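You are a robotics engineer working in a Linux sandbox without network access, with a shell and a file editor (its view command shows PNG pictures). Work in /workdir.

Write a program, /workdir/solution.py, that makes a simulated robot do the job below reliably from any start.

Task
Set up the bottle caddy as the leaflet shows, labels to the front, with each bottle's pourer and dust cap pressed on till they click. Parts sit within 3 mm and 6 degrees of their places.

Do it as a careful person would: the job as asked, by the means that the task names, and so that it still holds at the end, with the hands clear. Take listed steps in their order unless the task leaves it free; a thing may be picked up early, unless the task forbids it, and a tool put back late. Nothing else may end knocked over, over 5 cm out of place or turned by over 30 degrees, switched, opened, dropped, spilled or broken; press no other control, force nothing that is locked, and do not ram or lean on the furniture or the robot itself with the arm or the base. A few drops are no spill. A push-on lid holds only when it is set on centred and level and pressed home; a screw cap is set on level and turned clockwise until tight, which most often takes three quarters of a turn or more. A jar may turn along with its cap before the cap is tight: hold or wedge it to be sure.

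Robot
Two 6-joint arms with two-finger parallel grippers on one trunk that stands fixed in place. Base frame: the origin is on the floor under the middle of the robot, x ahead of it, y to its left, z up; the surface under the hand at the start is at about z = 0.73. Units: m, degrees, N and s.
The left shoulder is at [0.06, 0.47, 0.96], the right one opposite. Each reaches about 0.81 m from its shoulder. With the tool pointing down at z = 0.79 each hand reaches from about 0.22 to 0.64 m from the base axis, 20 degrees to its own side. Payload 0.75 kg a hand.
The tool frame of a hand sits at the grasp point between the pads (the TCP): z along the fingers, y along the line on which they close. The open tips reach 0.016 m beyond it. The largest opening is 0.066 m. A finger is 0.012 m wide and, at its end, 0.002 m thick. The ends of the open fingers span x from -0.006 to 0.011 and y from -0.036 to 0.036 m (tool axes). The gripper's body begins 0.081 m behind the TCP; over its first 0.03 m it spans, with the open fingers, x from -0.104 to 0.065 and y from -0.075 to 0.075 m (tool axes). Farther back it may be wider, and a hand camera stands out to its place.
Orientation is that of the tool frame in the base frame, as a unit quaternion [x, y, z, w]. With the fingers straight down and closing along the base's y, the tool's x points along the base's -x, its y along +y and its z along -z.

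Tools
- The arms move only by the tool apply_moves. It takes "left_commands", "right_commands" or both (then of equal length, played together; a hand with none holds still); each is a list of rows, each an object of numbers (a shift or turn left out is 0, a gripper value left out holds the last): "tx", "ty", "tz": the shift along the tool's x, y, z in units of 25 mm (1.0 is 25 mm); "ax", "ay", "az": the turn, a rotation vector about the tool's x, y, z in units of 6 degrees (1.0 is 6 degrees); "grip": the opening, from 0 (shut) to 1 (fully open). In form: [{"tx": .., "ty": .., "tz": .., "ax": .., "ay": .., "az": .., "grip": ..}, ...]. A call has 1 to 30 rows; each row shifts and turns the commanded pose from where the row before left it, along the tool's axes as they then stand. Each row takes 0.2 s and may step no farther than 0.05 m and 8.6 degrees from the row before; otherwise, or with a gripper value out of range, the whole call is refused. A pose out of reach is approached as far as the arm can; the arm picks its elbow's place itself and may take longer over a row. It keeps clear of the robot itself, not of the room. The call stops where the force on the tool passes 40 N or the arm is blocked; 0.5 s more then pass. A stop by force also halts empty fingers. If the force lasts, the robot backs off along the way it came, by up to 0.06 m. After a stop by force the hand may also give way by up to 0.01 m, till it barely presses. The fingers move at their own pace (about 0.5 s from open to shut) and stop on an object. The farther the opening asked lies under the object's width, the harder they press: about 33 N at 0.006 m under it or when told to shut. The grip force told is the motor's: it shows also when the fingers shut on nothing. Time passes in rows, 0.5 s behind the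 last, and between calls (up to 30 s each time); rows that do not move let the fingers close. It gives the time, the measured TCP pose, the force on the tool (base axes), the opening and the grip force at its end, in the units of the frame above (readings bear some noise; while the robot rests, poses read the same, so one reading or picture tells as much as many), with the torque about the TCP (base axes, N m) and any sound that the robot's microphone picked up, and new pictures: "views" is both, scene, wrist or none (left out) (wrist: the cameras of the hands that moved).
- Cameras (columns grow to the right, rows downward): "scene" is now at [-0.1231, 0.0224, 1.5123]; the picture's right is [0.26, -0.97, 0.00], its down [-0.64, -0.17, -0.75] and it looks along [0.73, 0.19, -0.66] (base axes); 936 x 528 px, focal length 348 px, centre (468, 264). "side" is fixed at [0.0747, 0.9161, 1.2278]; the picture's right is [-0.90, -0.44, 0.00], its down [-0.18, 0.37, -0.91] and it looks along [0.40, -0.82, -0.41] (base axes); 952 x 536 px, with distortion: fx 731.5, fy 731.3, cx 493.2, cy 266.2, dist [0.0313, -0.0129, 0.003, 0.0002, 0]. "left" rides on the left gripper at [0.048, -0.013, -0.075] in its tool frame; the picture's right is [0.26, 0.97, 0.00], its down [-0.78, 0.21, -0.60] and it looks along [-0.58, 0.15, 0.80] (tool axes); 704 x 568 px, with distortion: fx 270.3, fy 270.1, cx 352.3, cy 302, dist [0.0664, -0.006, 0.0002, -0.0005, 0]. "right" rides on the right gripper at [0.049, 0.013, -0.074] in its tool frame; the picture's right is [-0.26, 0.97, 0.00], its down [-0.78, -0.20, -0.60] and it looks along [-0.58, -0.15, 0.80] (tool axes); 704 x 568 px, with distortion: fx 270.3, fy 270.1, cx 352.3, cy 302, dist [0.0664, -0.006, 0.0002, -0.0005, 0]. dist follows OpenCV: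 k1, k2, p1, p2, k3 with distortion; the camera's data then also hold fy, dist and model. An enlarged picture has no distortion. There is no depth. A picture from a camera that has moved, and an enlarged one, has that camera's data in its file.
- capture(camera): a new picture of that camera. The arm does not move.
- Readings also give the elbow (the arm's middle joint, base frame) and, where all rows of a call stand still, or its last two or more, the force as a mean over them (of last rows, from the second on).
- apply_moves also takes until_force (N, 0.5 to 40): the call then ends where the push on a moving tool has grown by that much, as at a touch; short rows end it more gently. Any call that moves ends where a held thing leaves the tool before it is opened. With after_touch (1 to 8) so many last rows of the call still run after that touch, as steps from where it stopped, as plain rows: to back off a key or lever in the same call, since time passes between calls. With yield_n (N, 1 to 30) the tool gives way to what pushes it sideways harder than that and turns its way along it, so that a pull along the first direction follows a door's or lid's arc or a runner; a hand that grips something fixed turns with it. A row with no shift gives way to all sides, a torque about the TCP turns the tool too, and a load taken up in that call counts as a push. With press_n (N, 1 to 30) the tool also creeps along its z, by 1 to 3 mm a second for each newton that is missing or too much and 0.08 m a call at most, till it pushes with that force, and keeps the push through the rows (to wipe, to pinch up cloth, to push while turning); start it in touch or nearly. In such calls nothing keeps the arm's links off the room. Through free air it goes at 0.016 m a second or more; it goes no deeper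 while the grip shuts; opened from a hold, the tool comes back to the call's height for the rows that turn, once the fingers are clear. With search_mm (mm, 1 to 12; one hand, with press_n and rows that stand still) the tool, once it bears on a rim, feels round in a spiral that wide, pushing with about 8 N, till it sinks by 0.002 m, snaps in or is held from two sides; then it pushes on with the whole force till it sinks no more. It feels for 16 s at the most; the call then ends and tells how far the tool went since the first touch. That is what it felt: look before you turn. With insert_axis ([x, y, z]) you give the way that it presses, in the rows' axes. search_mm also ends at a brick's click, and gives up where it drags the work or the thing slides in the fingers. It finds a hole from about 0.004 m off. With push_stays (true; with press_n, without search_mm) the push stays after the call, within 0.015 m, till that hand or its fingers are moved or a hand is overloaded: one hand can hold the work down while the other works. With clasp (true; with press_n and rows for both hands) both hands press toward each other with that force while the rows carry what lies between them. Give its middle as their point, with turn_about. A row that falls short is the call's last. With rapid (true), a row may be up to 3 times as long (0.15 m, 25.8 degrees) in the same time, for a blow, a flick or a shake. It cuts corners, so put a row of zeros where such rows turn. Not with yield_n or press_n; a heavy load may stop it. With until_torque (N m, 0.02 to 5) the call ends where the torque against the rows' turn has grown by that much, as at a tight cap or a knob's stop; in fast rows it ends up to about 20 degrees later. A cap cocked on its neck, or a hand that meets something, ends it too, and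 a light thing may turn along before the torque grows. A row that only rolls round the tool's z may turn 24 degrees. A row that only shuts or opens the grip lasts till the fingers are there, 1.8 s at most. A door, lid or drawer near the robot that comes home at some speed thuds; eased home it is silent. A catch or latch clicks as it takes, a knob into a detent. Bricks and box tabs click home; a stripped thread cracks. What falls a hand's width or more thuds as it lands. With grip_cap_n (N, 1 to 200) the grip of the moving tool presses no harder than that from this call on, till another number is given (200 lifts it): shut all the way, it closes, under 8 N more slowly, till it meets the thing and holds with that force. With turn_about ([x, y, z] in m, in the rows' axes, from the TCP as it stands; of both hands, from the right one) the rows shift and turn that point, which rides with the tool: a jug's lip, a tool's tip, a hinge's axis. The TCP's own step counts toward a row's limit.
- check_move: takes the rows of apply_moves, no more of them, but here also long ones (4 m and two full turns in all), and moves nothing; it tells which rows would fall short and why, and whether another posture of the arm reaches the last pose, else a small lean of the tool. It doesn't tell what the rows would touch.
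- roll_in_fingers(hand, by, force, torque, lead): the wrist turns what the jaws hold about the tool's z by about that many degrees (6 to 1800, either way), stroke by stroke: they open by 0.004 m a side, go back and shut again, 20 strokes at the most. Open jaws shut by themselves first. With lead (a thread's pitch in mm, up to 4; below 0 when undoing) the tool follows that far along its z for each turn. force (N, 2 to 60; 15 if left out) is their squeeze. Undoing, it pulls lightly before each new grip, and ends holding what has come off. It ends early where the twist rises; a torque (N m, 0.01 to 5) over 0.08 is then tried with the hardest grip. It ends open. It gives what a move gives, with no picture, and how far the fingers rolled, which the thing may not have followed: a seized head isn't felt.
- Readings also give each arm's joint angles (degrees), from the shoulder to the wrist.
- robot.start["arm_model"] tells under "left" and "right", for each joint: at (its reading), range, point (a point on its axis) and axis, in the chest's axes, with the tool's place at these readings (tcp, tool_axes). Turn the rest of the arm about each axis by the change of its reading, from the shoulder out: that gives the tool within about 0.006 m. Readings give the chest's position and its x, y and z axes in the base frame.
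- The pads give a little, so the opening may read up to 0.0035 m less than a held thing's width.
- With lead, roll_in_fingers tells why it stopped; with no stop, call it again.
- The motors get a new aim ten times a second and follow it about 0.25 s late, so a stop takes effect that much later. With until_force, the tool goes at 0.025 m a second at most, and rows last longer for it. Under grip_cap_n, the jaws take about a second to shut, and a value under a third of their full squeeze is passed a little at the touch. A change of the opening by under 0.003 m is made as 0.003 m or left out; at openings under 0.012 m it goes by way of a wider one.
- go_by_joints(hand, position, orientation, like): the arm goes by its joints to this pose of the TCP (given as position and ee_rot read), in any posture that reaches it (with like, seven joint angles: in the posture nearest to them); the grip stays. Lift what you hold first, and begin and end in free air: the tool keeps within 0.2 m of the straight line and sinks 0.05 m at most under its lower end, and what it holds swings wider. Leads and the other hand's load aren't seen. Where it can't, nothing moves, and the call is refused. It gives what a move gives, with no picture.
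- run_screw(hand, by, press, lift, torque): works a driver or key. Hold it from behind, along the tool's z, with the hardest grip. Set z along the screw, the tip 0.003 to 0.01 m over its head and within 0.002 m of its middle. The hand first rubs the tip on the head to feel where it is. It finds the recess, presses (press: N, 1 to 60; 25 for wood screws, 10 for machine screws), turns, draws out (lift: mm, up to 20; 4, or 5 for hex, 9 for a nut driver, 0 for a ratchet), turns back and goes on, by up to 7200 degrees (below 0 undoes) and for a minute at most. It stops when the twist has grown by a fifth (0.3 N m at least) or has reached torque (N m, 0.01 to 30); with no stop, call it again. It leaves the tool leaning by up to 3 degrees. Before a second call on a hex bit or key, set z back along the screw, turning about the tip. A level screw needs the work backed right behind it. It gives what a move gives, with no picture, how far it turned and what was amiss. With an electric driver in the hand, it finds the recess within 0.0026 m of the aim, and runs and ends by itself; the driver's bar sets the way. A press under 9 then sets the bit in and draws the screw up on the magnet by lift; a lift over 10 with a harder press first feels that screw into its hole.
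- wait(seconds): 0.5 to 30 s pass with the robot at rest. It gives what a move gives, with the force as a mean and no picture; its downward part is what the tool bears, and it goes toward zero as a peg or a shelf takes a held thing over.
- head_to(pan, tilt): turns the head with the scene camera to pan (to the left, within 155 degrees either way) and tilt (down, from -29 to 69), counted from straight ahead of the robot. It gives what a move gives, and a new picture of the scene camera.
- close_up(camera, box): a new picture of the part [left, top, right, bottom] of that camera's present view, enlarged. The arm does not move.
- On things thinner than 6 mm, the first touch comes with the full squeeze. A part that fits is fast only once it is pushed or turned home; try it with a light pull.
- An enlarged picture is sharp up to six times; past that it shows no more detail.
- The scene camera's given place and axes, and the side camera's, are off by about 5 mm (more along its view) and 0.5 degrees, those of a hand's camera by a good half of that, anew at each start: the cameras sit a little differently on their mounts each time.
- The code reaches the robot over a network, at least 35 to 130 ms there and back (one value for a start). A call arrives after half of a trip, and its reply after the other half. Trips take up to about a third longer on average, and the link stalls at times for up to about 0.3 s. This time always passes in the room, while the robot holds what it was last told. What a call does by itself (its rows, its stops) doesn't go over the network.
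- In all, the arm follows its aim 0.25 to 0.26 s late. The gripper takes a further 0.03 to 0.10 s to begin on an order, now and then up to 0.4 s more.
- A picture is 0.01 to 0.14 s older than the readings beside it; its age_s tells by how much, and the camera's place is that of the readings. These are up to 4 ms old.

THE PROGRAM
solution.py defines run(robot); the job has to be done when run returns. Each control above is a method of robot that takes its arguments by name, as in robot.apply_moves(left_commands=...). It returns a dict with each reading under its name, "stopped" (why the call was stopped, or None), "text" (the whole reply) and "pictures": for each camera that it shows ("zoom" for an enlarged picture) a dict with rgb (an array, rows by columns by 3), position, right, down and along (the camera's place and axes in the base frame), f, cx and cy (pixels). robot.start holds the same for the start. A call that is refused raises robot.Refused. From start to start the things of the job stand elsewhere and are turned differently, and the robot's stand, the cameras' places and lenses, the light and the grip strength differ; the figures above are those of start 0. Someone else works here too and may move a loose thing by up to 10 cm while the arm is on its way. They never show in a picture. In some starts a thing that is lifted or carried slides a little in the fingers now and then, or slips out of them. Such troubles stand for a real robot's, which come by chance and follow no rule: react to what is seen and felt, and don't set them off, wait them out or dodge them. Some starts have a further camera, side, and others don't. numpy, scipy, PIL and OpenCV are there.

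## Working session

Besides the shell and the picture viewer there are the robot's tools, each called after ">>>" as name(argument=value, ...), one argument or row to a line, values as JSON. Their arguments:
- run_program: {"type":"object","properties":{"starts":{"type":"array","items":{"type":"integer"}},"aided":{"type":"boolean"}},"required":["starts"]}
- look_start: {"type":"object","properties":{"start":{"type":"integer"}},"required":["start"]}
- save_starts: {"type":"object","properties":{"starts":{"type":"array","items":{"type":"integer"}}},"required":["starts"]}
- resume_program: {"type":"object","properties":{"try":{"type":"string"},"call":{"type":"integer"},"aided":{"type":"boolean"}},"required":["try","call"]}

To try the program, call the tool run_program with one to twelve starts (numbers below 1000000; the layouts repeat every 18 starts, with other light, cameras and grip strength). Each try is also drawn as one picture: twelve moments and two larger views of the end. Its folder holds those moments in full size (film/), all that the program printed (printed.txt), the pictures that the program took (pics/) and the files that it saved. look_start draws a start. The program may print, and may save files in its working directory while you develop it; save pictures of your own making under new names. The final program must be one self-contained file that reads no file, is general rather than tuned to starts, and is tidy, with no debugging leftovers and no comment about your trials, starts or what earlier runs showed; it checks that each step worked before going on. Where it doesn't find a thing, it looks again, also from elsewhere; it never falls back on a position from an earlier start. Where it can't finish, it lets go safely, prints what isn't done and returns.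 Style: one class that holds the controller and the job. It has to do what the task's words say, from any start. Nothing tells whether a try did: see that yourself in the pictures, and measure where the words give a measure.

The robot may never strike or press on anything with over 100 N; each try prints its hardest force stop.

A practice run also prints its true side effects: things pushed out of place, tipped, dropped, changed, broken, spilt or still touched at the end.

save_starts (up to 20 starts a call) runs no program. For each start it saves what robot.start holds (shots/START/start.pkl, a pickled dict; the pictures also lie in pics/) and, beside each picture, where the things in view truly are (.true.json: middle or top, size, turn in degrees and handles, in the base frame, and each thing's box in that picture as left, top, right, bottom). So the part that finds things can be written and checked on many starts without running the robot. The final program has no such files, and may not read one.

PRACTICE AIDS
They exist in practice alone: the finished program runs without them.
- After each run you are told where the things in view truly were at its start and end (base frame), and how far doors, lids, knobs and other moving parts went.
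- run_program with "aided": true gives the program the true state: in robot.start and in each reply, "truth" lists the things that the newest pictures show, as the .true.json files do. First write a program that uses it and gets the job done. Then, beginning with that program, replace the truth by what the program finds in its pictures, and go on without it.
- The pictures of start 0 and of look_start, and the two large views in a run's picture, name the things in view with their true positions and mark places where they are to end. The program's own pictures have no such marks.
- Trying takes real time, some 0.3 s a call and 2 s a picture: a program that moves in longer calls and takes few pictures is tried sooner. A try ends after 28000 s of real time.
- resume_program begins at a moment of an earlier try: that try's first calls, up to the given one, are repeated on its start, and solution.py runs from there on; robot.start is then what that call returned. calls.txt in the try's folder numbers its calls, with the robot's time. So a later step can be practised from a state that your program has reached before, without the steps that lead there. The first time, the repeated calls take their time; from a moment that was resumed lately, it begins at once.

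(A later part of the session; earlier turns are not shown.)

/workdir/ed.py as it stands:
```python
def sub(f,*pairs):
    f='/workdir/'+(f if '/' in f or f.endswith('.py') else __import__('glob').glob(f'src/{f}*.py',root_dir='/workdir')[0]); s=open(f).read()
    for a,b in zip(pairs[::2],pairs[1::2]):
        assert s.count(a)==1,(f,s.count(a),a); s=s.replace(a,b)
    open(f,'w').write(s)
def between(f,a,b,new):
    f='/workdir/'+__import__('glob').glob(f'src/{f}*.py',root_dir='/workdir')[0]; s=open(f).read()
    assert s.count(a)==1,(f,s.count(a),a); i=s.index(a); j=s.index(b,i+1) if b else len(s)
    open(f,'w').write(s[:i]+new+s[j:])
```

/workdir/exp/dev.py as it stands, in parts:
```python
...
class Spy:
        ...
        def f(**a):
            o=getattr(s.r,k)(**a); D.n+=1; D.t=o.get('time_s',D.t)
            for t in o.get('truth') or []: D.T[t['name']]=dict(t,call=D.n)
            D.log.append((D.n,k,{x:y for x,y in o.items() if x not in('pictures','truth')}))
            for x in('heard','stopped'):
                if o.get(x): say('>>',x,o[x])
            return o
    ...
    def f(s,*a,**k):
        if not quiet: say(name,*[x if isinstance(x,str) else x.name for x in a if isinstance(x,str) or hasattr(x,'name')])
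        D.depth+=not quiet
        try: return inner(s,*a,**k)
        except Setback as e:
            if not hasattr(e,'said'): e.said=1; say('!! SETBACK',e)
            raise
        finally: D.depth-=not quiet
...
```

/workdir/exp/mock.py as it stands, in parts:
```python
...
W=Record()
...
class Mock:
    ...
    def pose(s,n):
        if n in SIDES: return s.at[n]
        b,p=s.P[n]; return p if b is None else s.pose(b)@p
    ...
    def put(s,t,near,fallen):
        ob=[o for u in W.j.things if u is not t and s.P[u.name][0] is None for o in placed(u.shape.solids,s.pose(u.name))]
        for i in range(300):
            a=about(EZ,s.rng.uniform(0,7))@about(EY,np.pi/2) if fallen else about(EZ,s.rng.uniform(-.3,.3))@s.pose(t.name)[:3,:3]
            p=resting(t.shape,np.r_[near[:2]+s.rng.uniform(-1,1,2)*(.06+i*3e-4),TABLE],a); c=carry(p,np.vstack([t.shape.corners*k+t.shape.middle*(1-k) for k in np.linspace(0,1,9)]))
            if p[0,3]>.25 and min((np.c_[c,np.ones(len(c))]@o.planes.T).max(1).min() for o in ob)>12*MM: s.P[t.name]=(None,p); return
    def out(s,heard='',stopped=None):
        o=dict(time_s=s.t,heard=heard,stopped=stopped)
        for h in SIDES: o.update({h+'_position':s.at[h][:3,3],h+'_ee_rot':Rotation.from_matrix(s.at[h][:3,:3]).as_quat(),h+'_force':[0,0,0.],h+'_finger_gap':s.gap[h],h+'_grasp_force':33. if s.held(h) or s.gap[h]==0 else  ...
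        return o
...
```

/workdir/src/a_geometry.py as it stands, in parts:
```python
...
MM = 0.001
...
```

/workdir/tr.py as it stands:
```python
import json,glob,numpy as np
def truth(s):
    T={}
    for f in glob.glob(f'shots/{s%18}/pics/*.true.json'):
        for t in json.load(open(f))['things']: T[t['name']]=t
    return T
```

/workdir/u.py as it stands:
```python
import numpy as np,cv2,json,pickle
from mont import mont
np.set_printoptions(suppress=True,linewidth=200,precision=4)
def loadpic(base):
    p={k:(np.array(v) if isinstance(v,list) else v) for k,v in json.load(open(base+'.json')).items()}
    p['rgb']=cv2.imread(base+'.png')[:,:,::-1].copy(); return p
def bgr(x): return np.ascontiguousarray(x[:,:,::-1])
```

```bash
cd /workdir && cat exp/mock.py; cat exp/dev.py; cat build.sh; cat exp/s1.py
```

```text
# kinematic mock: no pictures; fit/find answer from a toy world. usage: mock.py layouts seed faultrate
from S import *
import sys,os,time
import S
W=Record()
def fit(views,shape,expected,doubt,screens):
    t=next(t for t in W.j.things if t.shape is shape); p=W.pose(t.name); d=np.linalg.norm(carry(p,shape.middle)-carry(expected,shape.middle))
    ok=d<14*MM and p[:3,2]@expected[:3,2]>.8
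    if ok and not shape.turns: p=frame(p[:3,3],Rotation.align_vectors([p[:3,2]],[expected[:3,2]])[0].as_matrix()@expected[:3,:3])
    return Record(pose=p if ok else expected,doubt=doubt,sight=1,match=.8 if ok else .2,tint=.9,merit=1.7 if ok else .4)
S.fit=fit
exec(compile(open('exp/dev.py').read(),'exp/dev.py','exec'),vars(S))
class Mock:
    class Refused(Exception): pass
    def __init__(s,l,seed,rate):
        s.start=pickle.load(open('/workdir/shots/0/start.pkl','rb')); s.rng=np.random.default_rng([l,seed]); s.rate=rate; s.t=0
        T=pickle.load(open(RUNS[l]+'/data.pkl','rb'))['T']; s.P={n:(None,truepose(T,n)) for n in NAMES}; s.snapped=set()
        s.cmd={h:read_pose(s.start,h) for h in SIDES}; s.at=dict(s.cmd); s.gap={h:WIDEST for h in SIDES}; s.width={}; W.pose=s.pose; s.events=[]
    def pose(s,n):
        if n in SIDES: return s.at[n]
        b,p=s.P[n]; return p if b is None else s.pose(b)@p
    def held(s,h): return next((t for t in W.j.things if s.P[t.name][0]==h),None)
    def fault(s,k,name):
        if s.rng.random()<s.rate*k: s.events.append(name); S.say('** FAULT',name); return True
    def put(s,t,near,fallen):
        ob=[o for u in W.j.things if u is not t and s.P[u.name][0] is None for o in placed(u.shape.solids,s.pose(u.name))]
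        for i in range(300):
            a=about(EZ,s.rng.uniform(0,7))@about(EY,np.pi/2) if fallen else about(EZ,s.rng.uniform(-.3,.3))@s.pose(t.name)[:3,:3]
            p=resting(t.shape,np.r_[near[:2]+s.rng.uniform(-1,1,2)*(.06+i*3e-4),TABLE],a); c=carry(p,np.vstack([t.shape.corners*k+t.shape.middle*(1-k) for k in np.linspace(0,1,9)]))
            if p[0,3]>.25 and min((np.c_[c,np.ones(len(c))]@o.planes.T).max(1).min() for o in ob)>12*MM: s.P[t.name]=(None,p); return
    def out(s,heard='',stopped=None):
        o=dict(time_s=s.t,heard=heard,stopped=stopped)
        for h in SIDES: o.update({h+'_position':s.at[h][:3,3],h+'_ee_rot':Rotation.from_matrix(s.at[h][:3,:3]).as_quat(),h+'_force':[0,0,0.],h+'_finger_gap':s.gap[h],h+'_grasp_force':33. if s.held(h) or s.gap[h]==0 else 0.})
        return o
    def rest(s,h):
        q=joints_for(h,s.cmd[h]); t=s.held(h); s.at[h]=tool_pose(h,q+SAG[0]+SAG[1]*weight_torques(h,q,0)+weight_torques(h,q,2.*bool(t and t.shape.kind=='bottle'),0)/STIFFNESS-W.j.arms[h].trend*(FRICTION[0]+FRICTION[1]*abs(weight_torques(h,q,0))))
    def go_by_joints(s,hand,position,orientation,like):
        s.cmd[hand]=frame(position,Rotation.from_quat(orientation).as_matrix()); W.j.arms[hand].trend*=0; s.rest(hand); return s.out()
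    def wait(s,seconds): return s.out()
    def apply_moves(s,**a):
        (k,rows),=[(k,r) for k,r in a.items() if k.endswith('commands')]; h=k[:-9]; heard=''; assert 1<=len(rows)<=30; s.t+=.2*len(rows)+.6; before=s.at[h]
        for r in rows:
            v=np.array([r.get(x,0) for x in('tx','ty','tz','ax','ay','az')])*np.repeat([25*MM,6*DEG],3); assert np.linalg.norm(v[:3])<=.05 and np.linalg.norm(v[3:])<=8.6*DEG
            s.cmd[h]=s.cmd[h]@nudged(np.eye(4),v)
        s.rest(h); t=s.held(h); far=np.linalg.norm(s.at[h][:3,3]-before[:3,3])>.1
        if t:
            p=s.pose(t.name); seat=s.pose(t.base.name)@t.seat; over=np.linalg.norm(p[:2,3]-seat[:2,3])<4*MM and p[2,2]>.95
            loose=0 if t.base.name=='caddy' or t.name in s.snapped else 2*MM
            deep=seat[2,3]+loose-p[2,3] if over else TABLE-carry(p,t.shape.corners)[:,2].min()
            if deep>0: s.at[h]=shifted(s.at[h],deep*EZ)
            if over and loose and deep>20*MM and t.name not in s.width: s.snapped.add(t.name); heard='snap'
        if any(sys._getframe(i).f_code.co_name=='press' for i in range(7)) and not t:
            u=min((u for u in W.j.things if u.base and u.name not in s.snapped and u.base.name!='caddy'),key=lambda u:np.linalg.norm(s.pose(u.name)[:3,3]-s.at[h][:3,3])); s.snapped.add(u.name); heard='snap'; s.at[h]=before
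        if 'grip' in rows[-1]:
            g=rows[-1]['grip']*WIDEST
            if t and g>t.shape.grasp.width:
                p=s.pose(t.name); s.width.pop(t.name,0)
                if over and p[2,3]-seat[2,3]<8*MM: s.P[t.name]=(t.base.name,t.seat)
                else:
                    if carry(p,t.shape.corners)[:,2].min()>TABLE+5*MM: s.events.append('RELEASED-HIGH '+t.name)
                    s.P[t.name]=(None,p)
                t=None
            elif not t:
                t=next((u for u in W.j.things if u.base and g<u.shape.grasp.width and np.linalg.norm(carry(s.pose(u.name),u.shape.grasp.point)-carry(s.at[h],u.shape.grasp.pads))<7*MM),None)
                if t:
                    s.P[t.name]=(h,inverse(s.at[h])@s.pose(t.name))
                    if t.base.name!='caddy' and s.fault(2,'no snap '+t.name): s.width[t.name]=1
            s.gap[h]=t.shape.grasp.width-1.2*MM if t else g
        elif far and W.j.caddy.pose is not None:
            if t and s.fault(1,'drop '+t.name): s.put(t,s.at[h][:3,3],t.shape.kind!='bottle' or s.rng.random()<.5); s.gap[h]=0; return s.out('thud','the held thing left the tool')
            if t and s.fault(2,'slide '+t.name): c=frame(t.shape.grasp.pads); s.P[t.name]=(h,nudged(c,np.array([0,0,3*MM,0,8*DEG,0]))@inverse(c)@s.P[t.name][1])
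            if s.fault(.2,'stop'): s.cmd[h]=shifted(s.cmd[h],3*MM*EZ); return s.out('','force')
            u=min((u for u in W.j.things[1:] if s.P[u.name][0] is None and 'pourer' not in u.name and u.name!='holder'),key=lambda u:np.linalg.norm(s.pose(u.name)[:2,3]-s.at[h][:2,3]))
            if s.fault(.5,'move '+u.name): s.put(u,s.pose(u.name)[:3,3],False)
        return s.out()
class M(S.J):
    def look(s,c,*a): S.D.V=[{}]; return Record(id=0,camera=c)
    def calibrate(s):
        for h in SIDES: s.swing(h,posture(h,PARK))
        return []
    def find(s,t,views): return W.pose(t.name)
for l in eval(sys.argv[1]):
    S.D.lines=[]; S.D.n=0; t0=time.time(); m=Mock(l,int(sys.argv[2]),float(sys.argv[3])); j=W.j=S.D.job=M(S.Spy(m)); S.print=lambda *a:S.say('PRINT',*a)
    try: j.run()
    except Exception: import traceback; print(traceback.format_exc()[-900:])
    open(f'/tmp/mock{l}.txt','w').write('\n'.join(S.D.lines)+'\n')
    bad=[t.name for t in j.things if t.base and (m.P[t.name][0]!=t.base.name or t.base.name!='caddy' and t.name not in m.snapped)]
    sb=[x.split('SETBACK')[1] for x in S.D.lines if 'SETBACK' in x]
    print(l,'OK' if not bad else f'BAD {len(bad)}',S.D.n,'calls',len(sb),'setbacks',*([m.events[:8],list(dict.fromkeys(sb))[-3:]] if bad or any('HIGH' in e for e in m.events) else [len(m.events),'faults']),round(time.time()-t0),'s',flush=True)

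import pickle,time,re,traceback,sys
np.set_printoptions(suppress=True,linewidth=200,precision=1,sign=' ')
U6=np.r_[[MM]*3,[DEG]*3]
NAMES={'caddy':'bottle caddy','holder':'pourer holder','leaflet':'leaflet','green bottle':'square vermouth bottle','red bottle':'square red bitter bottle','yellow bottle':'square pimento dram bottle','large measure':'large thimble measure','small measure':'small thimble measure',**{c+' pourer':c+' pourer' for c in('green','red','yellow')},**{c+' cap':c+' dust cap' for c in('green','red','yellow')}}
def pack(v):
    d=dict(vars(v)); d['screens']=[]; d['rgb']=cv2.imencode('.jpg',v.rgb,[cv2.IMWRITE_JPEG_QUALITY,95,cv2.IMWRITE_JPEG_SAMPLING_FACTOR,cv2.IMWRITE_JPEG_SAMPLING_FACTOR_444])[1]; return d
D=Record(V=[],log=[],fits=[],lines=[],depth=0,T={},n=0,t=0,states=[],job=None)
def f1(v): return '['+' '.join('%.1f'%x for x in np.ravel(v))+']'
def say(*a): D.lines.append(f'{D.n:4d} {D.t:5.0f} '+' '*D.depth+' '.join(f1(x) if isinstance(x,np.ndarray) else '%.2f'%x if isinstance(x,(float,np.floating)) else str(x) for x in a))
class Spy:
    def __init__(s,r): s.r=r; s.start=r.start; s.Refused=r.Refused
    def __getattr__(s,k):
        def f(**a):
            o=getattr(s.r,k)(**a); D.n+=1; D.t=o.get('time_s',D.t)
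            for t in o.get('truth') or []: D.T[t['name']]=dict(t,call=D.n)
            D.log.append((D.n,k,{x:y for x,y in o.items() if x not in('pictures','truth')}))
            for x in('heard','stopped'):
                if o.get(x): say('>>',x,o[x])
            return o
        return f
_fit=fit
def fit(views,shape,expected,doubt,screens):
    r=_fit(views,shape,expected,doubt,screens); j=D.job
    n=next((t.name for t in j.things if t.shape is shape),'plain bottle'); f=sys._getframe(1)
    while f.f_code.co_name not in('confirm','check_hold','survey','find','level','inspect','glance'): f=f.f_back
    why=f.f_code.co_name; why=f.f_back.f_back.f_code.co_name if why=='confirm' else why
    D.fits.append(dict(call=D.n,name=n,why=why,views=[v.id for v in views],expected=expected,doubt=doubt,r=r and vars(r),things={**{t.name:t.pose for t in j.things if t.pose is not None},**{a.held.thing.name:j.tool(h)@a.held.pose for h,a in j.arms.items() if a.held}},truth=D.T.get(NAMES.get(n))))
    if why not in('survey','find','level','glance') or (why in('survey','glance') and r and r.merit<1):
        t=D.T.get(NAMES.get(n)); tx=['true-fit',(np.array(t['centre'])-carry(r.pose,shape.middle))/MM,'yaw %.0f tilt %.0f'%(wrap(t['yaw']*DEG-np.arctan2(r.pose[1,0],r.pose[0,0]))/DEG*(shape.turns>0),t['tilt'])] if t and r and D.n-t['call']<3 else []
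        say('fit#%d'%(len(D.fits)-1),why,n,*([difference(r.pose,expected)/U6,'m',r.match,'t',r.tint,'s',r.sight] if r else ['none']),*tx)
    return r
def traced(name,quiet=False):
    inner=getattr(CaddyJob,name)
    def f(s,*a,**k):
        if not quiet: say(name,*[x if isinstance(x,str) else x.name for x in a if isinstance(x,str) or hasattr(x,'name')])
        D.depth+=not quiet
        try: return inner(s,*a,**k)
        except Setback as e:
            if not hasattr(e,'said'): e.said=1; say('!! SETBACK',e)
            raise
        finally: D.depth-=not quiet
    setattr(CaddyJob,name,f)
for _n in('pick','insert','set_down','press_home','put_aside','back_off','enter','press'): traced(_n)
for _n in('confirm','advance','survey','calibrate'): traced(_n,True)
class J(CaddyJob):
    def look(s,*a):
        v=super().look(*a); v.id=len(D.V); v.call=D.n; D.V.append(pack(v)); return v
    def find(s,t,views):
        n=len(D.fits); p=super().find(t,views); r=next((f['r'] for f in D.fits[n:] if f['r'] and f['r']['pose'] is p),None)
        say('find',t.name,f'#{n}-{len(D.fits)}',*(['NONE'] if p is None else [p[:3,3]/MM,'up',p[2,2],'m',r and r['match'],'t',r and r['tint']])); return p
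    def settle(s,h,pose,point,*a,**k):
        n=D.n; r=super().settle(h,pose,point,*a,**k); k.get('tries') or say('settle',D.n-n,(carry(s.tool(h),point)-carry(pose,point))/MM,difference(s.tool(h),pose)[3:]/DEG,'tilt %.0f'%(np.arctan2(-pose[2,0],-pose[2,2])/DEG),'q3 %.0f'%(s.joints(h)[2]/DEG)); return r
    def drive(s,h,*a,**k):
        super().drive(h,*a,**k); f=sys._getframe(1)
        while f.f_code.co_name in('follow','slide') or f.f_code.co_name=='settle' and f.f_locals.get('tries',1)==1: f=f.f_back
        w=f.f_code.co_name; arm=s.arms[h]
        if w=='press': say('at',(carry(s.tool(h),f.f_locals['point'])-f.f_locals['start'])/MM,'push',f.f_locals.get('force'),'F',np.array(s.reply[h+'_force']),'gap',s.gap(h)/MM)
        if w in('enter','land','wiggle'): say(w,((s.tool(h)@arm.held.pose)[:3,3]-f.f_locals['pose'][:3,3])/MM,'F',np.array(s.reply[h+'_force']),'gap',s.gap(h)/MM)
    def grip(s,h,g):
        super().grip(h,g)
        if g==0:
            say('shut',s.gap(h)/MM,s.reply[h+'_grasp_force']); t=sys._getframe(1).f_locals['thing']; s.close_looks([h],(t.shape,t.pose)); D.V[-1].update(ref=t.name,stood=t.pose,truth=D.T.get(NAMES[t.name]))
    def survey(s,*a):
        D.states.append(dict(call=D.n,things={t.name:{k:v for k,v in vars(t).items() if k not in('shape','base')} for t in s.things},span=list(s.span),arms={h:{k:(v.copy() if hasattr(v,'copy') else v) for k,v in vars(a).items() if k!='held'} for h,a in s.arms.items()}))
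        return super().survey(*a)
def run(robot):
    t0=time.time(); j=D.job=J(Spy(robot))
    try: j.run()
    except Exception: say(traceback.format_exc()); print(traceback.format_exc()[-120:])
    print('calls',D.n,'sim',D.t,'real',round(time.time()-t0),'cpu',round(time.process_time()))
    open('log.txt','w').write('\n'.join(D.lines)+'\n')
    pickle.dump(dict(V=D.V,log=D.log,fits=D.fits,states=D.states,errors=j.errors,cameras={c:pack(v) for c,v in j.cameras.items()}),open('data.pkl','wb'))
#!/bin/bash
# usage: build.sh [extra files]  -> solution.py
cat src/*.py "$@" > solution.py; python3 -m py_compile solution.py && wc -l solution.py
from S import *
import sys,time
class O(CaddyJob):
    def __init__(s,V,e):
        st=pickle.load(open('shots/0/start.pkl','rb')); super().__init__(Record(start=st)); s.errors=e
        s.cameras={c:next(v for v in V if v.camera==c) for c in e}
    def close_looks(s,*a): return []
    def lookouts(s): return []
for l in range(int(sys.argv[1]),18,2):
    V,T,e,P,log=load(l); balance(V); j=O(V,e); t=time.time(); j.level(V); [j.aimed(v) for v in V]; j.search(V,j.things); s=f'{l} {time.time()-t:.0f}s'
    g=truepose(T,'caddy')@inverse(j.caddy.pose)
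    for th in j.things:
        tp=truepose(T,th.name)
        if th.pose is None: s+=f' | {th.name} NONE'; continue
        p=g@th.pose; d=np.linalg.norm(carry(p,th.shape.middle)-carry(tp,th.shape.middle))/MM
        a=abs(wrap(difference(p,tp)[5]*th.shape.turns))/th.shape.turns if th.shape.turns else np.arccos(min(1,abs(p[:3,2]@tp[:3,2]) if tp[2,2]<.5 else p[2,2]))
        if d>4+4*(th.name=='leaflet') or a>5*DEG: s+=f' | {th.name} {d:.0f}mm {a/DEG:.0f}d'
    print(s,flush=True)
```

```bash
cd /workdir && cat S.py | head -101 && sed -i 's/^S.fit=fit$/S.fit=fit; S.read_label=lambda v,p,s:(None,p)/' exp/mock.py && (timeout 500 ./py exp/mock.py "[4,8]" 0 0 & timeout 500 ./py exp/mock.py "[0,3]" 0 0; wait)
```

```text
import glob
from u import *
for _f in sorted(glob.glob('/workdir/src/*.py')): exec(compile(open(_f).read(),_f,'exec'))
def loadlog(run):
    L=pickle.load(open(run+'/log.pkl','rb'))
    V=[]
    for e in L:
        if e['pic'] is None: continue
        v=make_view(e['pic'],'scene' if e['tag'].startswith('scene') else e['h'],e['r']); v.tag=e['tag']; v.r=e['r']; V.append(v)
    return V
def showerr(e):
    for h in SIDES: print(' ',h,'z',np.round(e[h][ZEROS]/DEG,2),'shift',np.round(e[h][SHIFT]/MM,1),'mount',np.round(e[h][MOUNT][:3]/MM,1),np.round(e[h][MOUNT][3:]/DEG,2))
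    print('  scene',np.round(e['scene'][:3]/MM,1),np.round(e['scene'][3:]/DEG,2))
U6=np.r_[[MM]*3,[DEG]*3]
def calibrated(run):
    V=loadlog(run); e,P=pickle.load(open(run+'/err.pkl','rb'))
    for v in V: v.pose=camera_pose(v,e[v.camera])
    return V,e,P
def rectify(v,pose,o,a,b,ra,rb,s=3,grid=20,lines=True):
    A,B=np.meshgrid(np.arange(ra[0],ra[1],1/s),np.arange(rb[0],rb[1],1/s*np.sign(rb[1]-rb[0])))
    P=carry(pose,(np.array(o)+A[...,None]*np.array(a)+B[...,None]*np.array(b))*MM)
    im=cv2.remap(bgr(v.rgb),project(v,P).astype(np.float32),None,cv2.INTER_CUBIC); im=(255*(im/255)**.65).astype(np.uint8); ov=im.copy()
    for x in range(-400,400,grid):
        X=int((x-ra[0])*s); Y=int((x-rb[0])*s*np.sign(rb[1]-rb[0]))
        cv2.line(ov,(X,0),(X,9999 if lines else 8),(0,255,0)); cv2.line(ov,(0,Y),(9999 if lines else 8,Y),(0,255,0))
        for i in(im,ov): cv2.putText(i,str(x),(X+1,12),0,.35,(255,255,0)); cv2.putText(i,str(x),(1,Y-1),0,.35,(255,255,0))
    return cv2.addWeighted(im,.7,ov,.3,0)
import tr
def tpose(t):
    return frame([*t['centre'][:2],t['foot_top_z'][0]],about(EZ,t['yaw']*DEG))
def draw(v,shape,pose,screens=(),im=None,col=(0,255,0)):
    im=bgr(v.rgb) if im is None else im
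    for p in outline(v,shape,pose,screens).pixels: cv2.circle(im,(int(p[0]*16),int(p[1]*16)),9,col,-1,cv2.LINE_AA,4)
    return im
def gauged(s):
    V,e,P=calibrated(f'runs/007_start{s}'); T=tr.truth(s); G=tpose(T['bottle caddy'])@inverse(pickle.load(open(f'runs/007_start{s}/caddy.pkl','rb')))
    for v in V: v.pose=G@v.pose
    return V,T,carry(G,P)
def sideview(v,p,r,z,s,grid,lines=True):
    d=unit((v.pose[:3,3]-p)*[1,1,0]); return rectify(v,frame(p),[0,0,0],np.cross(EZ,d),EZ,(-r,r),z,s,grid,lines)
RUNS={int(p.split('start')[1])%18:p for p in sorted(glob.glob('/workdir/runs/00[89]_start*'))}
def load(l,cal=True):
    D=pickle.load(open(RUNS[l]+'/data.pkl','rb')); V=[Record(**d) for d in D['V']]
    for v in V: v.rgb=cv2.imdecode(v.rgb,1)
    if cal:
        e,P,n=pickle.load(open(RUNS[l]+'/err.pkl','rb'))
        j=Record(errors=e,cameras={c:Record(white=np.full(3,170.)) for c in e})
        for v in V: CaddyJob.aimed(j,v)
        return V,D['T'],e,P,D['log']
    return V,D['T']
def draw(v,shape,pose,screens=[],im=None,col=(0,255,0),k=1):
    im=cv2.resize(bgr(v.rgb),None,fx=k,fy=k,interpolation=cv2.INTER_CUBIC) if im is None else im
    o=outline(v,shape,pose,screens)
    for p in ((o.pixels+.5)*k-.5 if o else []): cv2.circle(im,(int(p[0]*16),int(p[1]*16)),9,col,-1,cv2.LINE_AA,4)
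    return im
def crop(v,shape,pose,screens=[],size=240,grow=1.35,dots=True):
    p=project(v,carry(pose,shape.corners)); c=(p.min(0)+p.max(0))/2; k=size/(np.ptp(p,axis=0).max()*grow)
    im=cv2.warpAffine(bgr(v.rgb),np.c_[np.eye(2)*k,size/2-k*c],(size,size),flags=cv2.INTER_CUBIC); im=(255*(im/255)**.7).astype(np.uint8)
    o=outline(v,shape,pose,screens)
    for p in ((o.pixels-c)*k+size/2 if o and dots else []): cv2.circle(im,(int(p[0]*16),int(p[1]*16)),7,(255,255,0),-1,cv2.LINE_AA,4)
    return im
NAMES={'caddy':'bottle caddy','holder':'pourer holder','leaflet':'leaflet','green bottle':'square vermouth bottle','red bottle':'square red bitter bottle','yellow bottle':'square pimento dram bottle','large measure':'large thimble measure','small measure':'small thimble measure',**{c+' pourer':c+' pourer' for c in('green','red','yellow')},**{c+' cap':c+' dust cap' for c in('green','red','yellow')}}
COL=dict(green=GREEN,red=RED,yellow=YELLOW)
SH={'caddy':caddy_shape(),'holder':holder_shape(),'leaflet':leaflet_shape(),'large measure':measure_shape(17.5,40),'small measure':measure_shape(14.5,31)}
for c,k in COL.items(): SH.update({c+' bottle':bottle_shape(k),c+' pourer':pourer_shape(k),c+' cap':cap_shape(k)})
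def truepose(T,n):
    t=T[NAMES[n]]
    if n=='leaflet': return tpose(t)@frame([0,-.1,0])
    if t['tilt']>45: return frame(t['centre'],about(EZ,t['yaw']*DEG)@about(EY,t['tilt']*DEG))@frame(-SH[n].middle)
    return tpose(t)
def balance(V):
    pts=grid(np.linspace(.25,.6,15),np.linspace(-.35,.35,29),[TABLE])
    for c in('scene','left','right'):
        vs=[v for v in V if v.camera==c]
        w=np.median(np.vstack([sample(v.rgb,project(v,pts)[None])[0][in_sight(v,pts,[])] for v in vs]),axis=0)/WOOD
        for v in vs: v.white=w
def G(l):
    V,T,e,P,log=load(l); balance(V); g=pickle.load(open(RUNS[l]+'/gauge.pkl','rb'))
    for v in V: v.pose=g@v.pose; v.screens=placed(v.screens,g)
    return V,{n:truepose(T,n) for n in NAMES if NAMES[n] in T},carry(g,P)
def others(TP,n): return [s for k in TP if k!=n for s in placed(SH[k].solids,TP[k])]
def data(run):
    D=pickle.load(open(glob.glob(f'/workdir/runs/{run}*')[0]+'/data.pkl','rb')); D['V']=[Record(**d) for d in D['V']]
    for v in D['V']:
        v.rgb=cv2.imdecode(v.rgb,1); CaddyJob.aimed(Record(errors=D['errors'],cameras={v.camera:v}),v)
    return Record(**D)
class R_:
    def __init__(s,run):
        s.__dict__.update(pickle.load(open(glob.glob(f'/workdir/runs/{run}')[0]+'/data.pkl','rb'))); s.c={}
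    def view(s,i):
        if i not in s.c:
            v=Record(**s.V[i]); v.rgb=cv2.imdecode(v.rgb,1); s.c[i]=CaddyJob.aimed(Record(errors=s.errors,cameras={c:Record(**d) for c,d in s.cameras.items()}),v)
        return s.c[i]
    def fit(s,k):
        f=Record(**s.fits[k]); f.V=[s.view(i) for i in f.views]; f.shape=SH.get(f.name) or bottle_shape(); f.screens=others(f.things,f.name); f.r=f.r and Record(**f.r); return f
    def show(s,*ks,size=380,cols=4,most=2,grow=1.3,dots=True):
        ims=[]
        for k in ks:
            f=s.fit(k); p=f.r.pose if f.r else f.expected
            ims+=[crop(v,f.shape,p,f.screens,size,grow,dots) for v in (f.V if len(f.V)<=most else [e.view for e in outlines(f.V,f.shape,p,f.screens,most)])]
        mont(ims,cols,1,'v/a.png')
^^^^^^^^^^^^^^^^^^^^^^^^^^^^^^^^^^^^^^^^^^^^^^^
  File "exp/dev.py", line 55, in drive
    super().drive(h,*a,**k); f=sys._getframe(1)
    ~~~~~~~~~~~~~^^^^^^^^^^
  File "/workdir/src/h_job1.py", line 109, in drive
    if self.call("apply_moves", **{f"{hand}_commands": rows[first:first + 30]})["stopped"]:
       ~~~~~~~~~^^^^^^^^^^^^^^^^^^^^^^^^^^^^^^^^^^^^^^^^^^^^^^^^^^^^^^^^^^^^^^^
  File "/workdir/src/h_job1.py", line 62, in call
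    reply = getattr(self.robot, control)(**arguments)
  File "exp/dev.py", line 15, in f
    o=getattr(s.r,k)(**a); D.n+=1; D.t=o.get('time_s',D.t)
  File "/workdir/exp/mock.py", line 53, in apply_moves
    u=min((u for u in W.j.things if u.base and u.name not in s.snapped and u.base.name!='caddy'),key=lambda u:np.linalg.norm(s.pose(u.name)[:3,3]-s.at[h][:3,3])); s.snapped.add(u.name); heard='snap'; s.at[h]=before
ValueError: min() iterable argument is empty

0 BAD 7 125 calls 0 setbacks [] [] 5 s
^^^^^^^^^^^^^^^^^^^^^^^^^^^^^^^^^^^^^^^^^^^^^^^
  File "exp/dev.py", line 55, in drive
    super().drive(h,*a,**k); f=sys._getframe(1)
    ~~~~~~~~~~~~~^^^^^^^^^^
  File "/workdir/src/h_job1.py", line 109, in drive
    if self.call("apply_moves", **{f"{hand}_commands": rows[first:first + 30]})["stopped"]:
       ~~~~~~~~~^^^^^^^^^^^^^^^^^^^^^^^^^^^^^^^^^^^^^^^^^^^^^^^^^^^^^^^^^^^^^^^
  File "/workdir/src/h_job1.py", line 62, in call
    reply = getattr(self.robot, control)(**arguments)
  File "exp/dev.py", line 15, in f
    o=getattr(s.r,k)(**a); D.n+=1; D.t=o.get('time_s',D.t)
  File "/workdir/exp/mock.py", line 53, in apply_moves
    u=min((u for u in W.j.things if u.base and u.name not in s.snapped and u.base.name!='caddy'),key=lambda u:np.linalg.norm(s.pose(u.name)[:3,3]-s.at[h][:3,3])); s.snapped.add(u.name); heard='snap'; s.at[h]=before
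ValueError: min() iterable argument is empty

4 BAD 7 140 calls 0 setbacks [] [] 5 s
^^^^^^^^^^^^^^^^^^^^^^^^^^^^^^^^^^^^^^^^^^^^^^^
  File "exp/dev.py", line 55, in drive
    super().drive(h,*a,**k); f=sys._getframe(1)
    ~~~~~~~~~~~~~^^^^^^^^^^
  File "/workdir/src/h_job1.py", line 109, in drive
    if self.call("apply_moves", **{f"{hand}_commands": rows[first:first + 30]})["stopped"]:
       ~~~~~~~~~^^^^^^^^^^^^^^^^^^^^^^^^^^^^^^^^^^^^^^^^^^^^^^^^^^^^^^^^^^^^^^^
  File "/workdir/src/h_job1.py", line 62, in call
    reply = getattr(self.robot, control)(**arguments)
  File "exp/dev.py", line 15, in f
    o=getattr(s.r,k)(**a); D.n+=1; D.t=o.get('time_s',D.t)
  File "/workdir/exp/mock.py", line 53, in apply_moves
    u=min((u for u in W.j.things if u.base and u.name not in s.snapped and u.base.name!='caddy'),key=lambda u:np.linalg.norm(s.pose(u.name)[:3,3]-s.at[h][:3,3])); s.snapped.add(u.name); heard='snap'; s.at[h]=before
ValueError: min() iterable argument is empty

3 BAD 7 121 calls 0 setbacks [] [] 4 s
8 BAD 8 1399 calls 0 setbacks ['RELEASED-HIGH green pourer', 'RELEASED-HIGH green pourer', 'RELEASED-HIGH green pourer', 'RELEASED-HIGH green pourer', 'RELEASED-HIGH green pourer', 'RELEASED-HIGH green pourer', 'RELEASED-HIGH green pourer', 'RELEASED-HIGH green pourer'] [] 28 s
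```

```bash
cd /workdir && grep -n "pick green pourer" -A42 /tmp/mock4.txt | cut -c1-150 | head -70; grep -n "pick green pourer" -A22 /tmp/mock8.txt | cut -c1-150 | head -50
```

```text
76:  79   159 pick green pourer
77:  81   166  fit#92 pick green pourer [0.0 0.0 0.0 0.0 0.0 0.0] m 0.80 t 0.90 s 1
78-  82   169  settle 1 [-0.0 -0.0 0.0] [-0.0 0.0 0.0] tilt 9 q3 56
79-  83   170  settle 1 [-0.0 -0.0 -0.0] [-0.0 0.0 0.0] tilt 9 q3 57
80-  84   171  shut 27.80 33.00
81-  85   176 set_down right
82-  86   180  fit#93 check_hold green pourer [0.0 -0.0 -0.0 0.0 -0.0 0.0] m 0.80 t 0.90 s 1
83-  86   180  fit#94 check_hold green pourer [0.0 -0.0 -0.0 0.0 -0.0 0.0] m 0.80 t 0.90 s 1
84-  87   182  settle 1 [-0.0 -0.0 0.0] [-0.0 0.0 0.0] tilt 9 q3 81
85-  88   184  settle 1 [-0.0 -0.0 0.0] [-0.0 0.0 0.0] tilt 9 q3 81
86-  89   185  land [-0.0 -0.0 0.0] F [0.0 0.0 0.0] gap 27.80
87-  90   186  land [-0.0 -0.0 0.0] F [0.0 0.0 0.0] gap 27.80
88-  91   187  land [-0.0 -0.0 0.0] F [0.0 0.0 0.0] gap 27.80
89-  92   188  land [-0.0 -0.0 0.0] F [0.0 0.0 0.0] gap 27.80
90-  95   194  fit#95 set_down green pourer [-0.0 -0.1 0.0 -0.0 0.0 0.0] m 0.80 t 0.90 s 1
91:  96   200 pick green pourer
92:  98   207  fit#110 pick green pourer [0.0 0.0 -0.0 0.0 -0.0 0.0] m 0.80 t 0.90 s 1
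93-  99   210  settle 1 [-0.0 0.0 0.0] [0.0 0.0 -0.0] tilt 0 q3 69
94- 100   212  settle 1 [-0.0 0.0 0.0] [0.0 0.0 -0.0] tilt 0 q3 69
95- 101   213  shut 27.80 33.00
96- 102   217 insert left
97- 103   222  fit#111 check_hold green pourer [-0.0 -0.0 0.0 -0.0 -0.0 -0.0] m 0.80 t 0.90 s 1
98- 103   222  fit#112 check_hold green pourer [-0.0 -0.0 0.0 -0.0 -0.0 -0.0] m 0.80 t 0.90 s 1
99- 103   222  fit#113 line_up green bottle [0.0 0.0 0.0 0.0 0.0 0.0] m 0.80 t 0.90 s 1
100- 103   222  enter left
101- 104   225   settle 1 [-0.0 0.0 0.1] [-0.0 -0.0 -0.0] tilt -0 q3 72
102- 105   226   settle 1 [-0.0 0.0 0.1] [-0.0 -0.0 -0.0] tilt -0 q3 72
103- 106   227   enter [-0.0 0.0 21.0] F [0.0 0.0 0.0] gap 27.80
104- 107   228   enter [-0.0 0.0 18.0] F [0.0 0.0 0.0] gap 27.80
105- 108   229   enter [-0.0 0.0 15.0] F [0.0 0.0 0.0] gap 27.80
106- 109   231   enter [-0.0 0.0 12.0] F [0.0 0.0 0.0] gap 27.80
107- 110   232   enter [-0.0 0.0 9.0] F [0.0 0.0 0.0] gap 27.80
108- 111   233   land [-0.0 0.0 2.0] F [0.0 0.0 0.0] gap 27.80
109- 111   233  press left
110- 112   234   at [-3.2 0.0 -0.0] push 12.00 F [0.0 0.0 0.0] gap 27.80
111- 113   235   at [-1.8 0.4 -0.0] push 14.00 F [0.0 0.0 0.0] gap 27.80
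112- 114   236   at [-1.4 0.5 -0.0] push 16.00 F [0.0 0.0 0.0] gap 27.80
113- 115   237   at [-1.3 0.6 -0.0] push 18.00 F [0.0 0.0 0.0] gap 27.80
114- 116   238   at [-1.3 0.6 -0.0] push 20.00 F [0.0 0.0 0.0] gap 27.80
115- 117   239   at [-1.3 0.6 -0.0] push 22.00 F [0.0 0.0 0.0] gap 27.80
116- 118   240   at [-1.3 0.6 -0.0] push 24.00 F [0.0 0.0 0.0] gap 27.80
117- 119   241   at [-1.3 0.6 -0.0] push 26.00 F [0.0 0.0 0.0] gap 27.80
118- 120   242   at [-1.4 0.6 -2.0] push 28.00 F [0.0 0.0 0.0] gap 27.80
119- 121   243   at [-1.4 0.6 -2.0] push 30.00 F [0.0 0.0 0.0] gap 27.80
120- 122   244   at [-1.4 0.6 -2.0] push 32.00 F [0.0 0.0 0.0] gap 27.80
121- 123   245   at [-1.4 0.6 -2.0] push 34.00 F [0.0 0.0 0.0] gap 27.80
122- 124   246   at [-1.4 0.7 -2.0] push 36.00 F [0.0 0.0 0.0] gap 27.80
123- 125   247   at [-1.4 0.7 -2.0] push 38.00 F [0.0 0.0 0.0] gap 27.80
124- 128   253  fit#114 inspect green bottle [0.0 0.0 0.0 0.0 0.0 0.0] m 0.80 t 0.90 s 1
125- 128   253  fit#115 inspect green pourer [0.0 0.0 0.0 0.0 0.0 0.0] m 0.80 t 0.90 s 1
126- 129   258 press_home green pourer
127- 131   263  fit#130 inspect green bottle [0.0 0.0 0.0 0.0 0.0 0.0] m 0.80 t 0.90 s 1
128- 131   263  fit#131 inspect green pourer [0.0 0.0 0.0 0.0 0.0 0.0] m 0.80 t 0.90 s 1
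129- 132   266  settle 1 [-0.0 0.0 0.1] [-0.0 -0.0 -0.0] tilt 0 q3 72
130- 133   267  settle 1 [-0.0 0.0 0.1] [0.0 0.0 -0.0] tilt 0 q3 73
131- 135   270  press left
132- 136   271   at [0.0 0.0 0.0] push 12.00 F [0.0 0.0 0.0] gap 14.00
133- 137   272   at [0.0 0.0 0.0] push 14.00 F [0.0 0.0 0.0] gap 14.00
134- 138   273   at [0.0 0.0 0.0] push 16.00 F [0.0 0.0 0.0] gap 14.00
91: 102   224 pick green pourer
92: 104   229  fit#242 pick green pourer [0.0 0.0 0.0 0.0 0.0 0.0] m 0.80 t 0.90 s 1
93- 105   232  settle 1 [-0.0 -0.0 0.0] [-0.0 0.0 -0.0] tilt 0 q3 76
94- 106   234  settle 1 [-0.0 -0.0 0.0] [-0.0 0.0 -0.0] tilt 0 q3 76
95- 107   235  shut 27.80 33.00
96- 108   239 set_down right
97- 109   244  fit#243 check_hold green pourer [0.0 -0.0 -0.0 0.0 -0.0 0.0] m 0.80 t 0.90 s 1
98- 109   244  fit#244 check_hold green pourer [0.0 -0.0 -0.0 0.0 -0.0 0.0] m 0.80 t 0.90 s 1
99- 110   247  settle 1 [-0.0 -0.0 0.0] [-0.0 0.0 -0.0] tilt -0 q3 83
100- 111   248  settle 1 [-0.0 -0.0 0.0] [-0.0 0.0 -0.0] tilt -0 q3 83
101- 112   249  land [-0.0 -0.0 0.0] F [0.0 0.0 0.0] gap 27.80
102- 113   250  land [-0.0 -0.0 0.0] F [0.0 0.0 0.0] gap 27.80
103- 114   252  land [-0.0 -0.0 0.0] F [0.0 0.0 0.0] gap 27.80
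104- 115   253  land [-0.0 -0.0 0.0] F [0.0 0.0 0.0] gap 27.80
105- 118   258  fit#245 set_down green pourer [-0.0 -0.1 0.0 -0.0 0.0 0.0] m 0.80 t 0.90 s 1
106: 119   264 pick green pourer
107: 121   272  fit#260 pick green pourer [0.0 0.0 0.0 -0.0 0.0 -0.0] m 0.80 t 0.90 s 1
108- 122   275  settle 1 [-0.0 0.0 -0.0] [0.0 0.0 -0.0] tilt 27 q3 89
109- 123   276  settle 1 [-0.0 0.0 -0.0] [0.0 0.0 -0.0] tilt 27 q3 89
110- 124   277  shut 27.80 33.00
111- 125   281 insert left
112- 126   286  fit#261 check_hold green pourer [0.0 0.0 -0.0 0.0 -0.0 0.0] m 0.80 t 0.90 s 1
113- 126   286  fit#262 check_hold green pourer [0.0 0.0 -0.0 0.0 -0.0 0.0] m 0.80 t 0.90 s 1
114- 126   286  fit#263 line_up green bottle [0.0 0.0 0.0 0.0 0.0 0.0] m 0.80 t 0.90 s 1
115- 126   286  enter left
116- 127   288   settle 1 [-0.0 0.0 0.1] [0.0 0.0 0.0] tilt 27 q3 56
117- 128   290   settle 1 [-0.0 0.0 0.1] [0.0 0.0 0.0] tilt 27 q3 57
118- 129   291   enter [-0.0 0.0 21.0] F [0.0 0.0 0.0] gap 27.80
119- 130   292   enter [-0.0 0.0 18.0] F [0.0 0.0 0.0] gap 27.80
120- 131   293   enter [-0.0 0.0 15.0] F [0.0 0.0 0.0] gap 27.80
121- 132   294   enter [-0.0 0.0 12.0] F [0.0 0.0 0.0] gap 27.80
122- 133   296   enter [-0.0 0.0 9.0] F [0.0 0.0 0.0] gap 27.80
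123- 134   297   land [-0.0 0.0 2.0] F [0.0 0.0 0.0] gap 27.80
124- 134   297  press left
125- 135   298   at [-6.2 2.4 -11.6] push 12.00 F [0.0 0.0 0.0] gap 27.80
126- 138   304  fit#264 inspect green bottle [0.0 0.0 0.0 0.0 0.0 0.0] m 0.80 t 0.90 s 1
127- 138   304  fit#265 inspect green pourer [-7.0 3.0 -9.5 1.2 1.6 0.0] m 0.80 t 0.90 s 1
128: 139   310 pick green pourer
129: 141   317  fit#280 pick green pourer [0.0 0.0 0.0 -0.0 -0.0 0.0] m 0.80 t 0.90 s 1
130- 142   320  settle 1 [-0.0 0.0 0.1] [0.0 0.0 0.0] tilt 34 q3 67
131- 143   321  settle 1 [-0.0 0.0 0.1] [0.0 0.0 0.0] tilt 34 q3 68
132- 144   322  shut 27.80 33.00
133- 145   327 insert left
134- 146   328  fit#281 check_hold green pourer [-0.0 -0.0 0.0 -0.0 -0.0 -0.0] m 0.80 t 0.90 s 1
135- 146   328  fit#282 check_hold green pourer [-0.0 -0.0 0.0 -0.0 -0.0 -0.0] m 0.80 t 0.90 s 1
136- 146   328  fit#283 line_up green bottle [0.0 0.0 0.0 0.0 0.0 0.0] m 0.80 t 0.90 s 1
137- 146   328  enter left
138- 147   331   settle 1 [-0.0 0.0 0.1] [-0.0 0.0 0.0] tilt 36 q3 64
139- 148   332   settle 1 [-0.0 0.0 0.1] [0.0 0.0 0.0] tilt 36 q3 65
140- 149   333   enter [-0.0 0.0 21.0] F [0.0 0.0 0.0] gap 27.80
```

```bash
cd /workdir && cat > /tmp/e.py <<'E'
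from ed import *
sub('exp/mock.py',"""            if over and loose and deep>20*MM and t.name not in s.width: s.snapped.add(t.name); heard='snap'
        if any(sys._getframe(i).f_code.co_name=='press' for i in range(7)) and not t:
            u=min((u for u in W.j.things if u.base and u.name not in s.snapped and u.base.name!='caddy'),key=lambda u:np.linalg.norm(s.pose(u.name)[:3,3]-s.at[h][:3,3])); s.snapped.add(u.name); heard='snap'; s.at[h]=before
""","""        pr=[f for f in map(sys._getframe,range(7)) if f.f_code.co_name=='press']
        if pr:
            s.at[h]=before; u=t or min((u for u in W.j.things if u.base and u.base.name!='caddy' and s.P[u.name][0]==u.base.name),key=lambda u:np.linalg.norm(s.pose(u.name)[:3,3]-s.at[h][:3,3]))
            if pr[0].f_locals['force']>17 and u.name not in s.snapped and u.name not in s.width: s.snapped.add(u.name); heard='snap'
""","""s.put(u,s.pose(u.name)[:3,3],False)
        return s.out()""","""s.put(u,s.pose(u.name)[:3,3],False)
        return s.out(heard)""")
E
./py /tmp/e.py; (timeout 550 ./py exp/mock.py "range(0,18,2)" 0 0 & timeout 550 ./py exp/mock.py "range(1,18,2)" 0 0; wait) 2>&1 | cut -c1-300
```

```text
0 OK 298 calls 0 setbacks 0 faults 9 s
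1 OK 295 calls 0 setbacks 0 faults 11 s
2 OK 296 calls 0 setbacks 0 faults 12 s
3 OK 298 calls 0 setbacks 0 faults 12 s
4 OK 351 calls 0 setbacks 0 faults 14 s
5 OK 313 calls 0 setbacks 0 faults 12 s
7 OK 277 calls 0 setbacks 0 faults 9 s
6 OK 278 calls 0 setbacks 0 faults 10 s
9 OK 294 calls 0 setbacks 0 faults 13 s
8 OK 320 calls 0 setbacks 0 faults 14 s
10 OK 312 calls 0 setbacks 0 faults 12 s
11 OK 345 calls 0 setbacks 0 faults 13 s
12 OK 297 calls 0 setbacks 0 faults 14 s
13 OK 297 calls 0 setbacks 0 faults 14 s
15 OK 318 calls 0 setbacks 0 faults 11 s
14 OK 297 calls 0 setbacks 0 faults 13 s
16 OK 295 calls 0 setbacks 0 faults 10 s
17 OK 311 calls 0 setbacks 0 faults 11 s
```

```bash
cd /workdir && sed -i 's/def lookouts(s): return/def lookouts(s,n): return/' exp/s1.py && (timeout 570 ./py exp/s1.py 0 & timeout 570 ./py exp/s1.py 1; wait) 2>&1 | cut -c1-300
```

```text
1 75s | green bottle 362mm 126d
0 81s | red bottle 1mm 6d
2 69s
3 91s | green bottle 1mm 6d
5 98s | green bottle 258mm 33d
4 119s | green bottle 265mm 96d | red bottle 258mm 97d | green pourer 4mm 0d
7 62s | small measure 4mm 0d | red cap 4mm 1d
6 61s
9 58s
8 72s
11 69s
10 94s
13 92s | green bottle 3mm 39d
```

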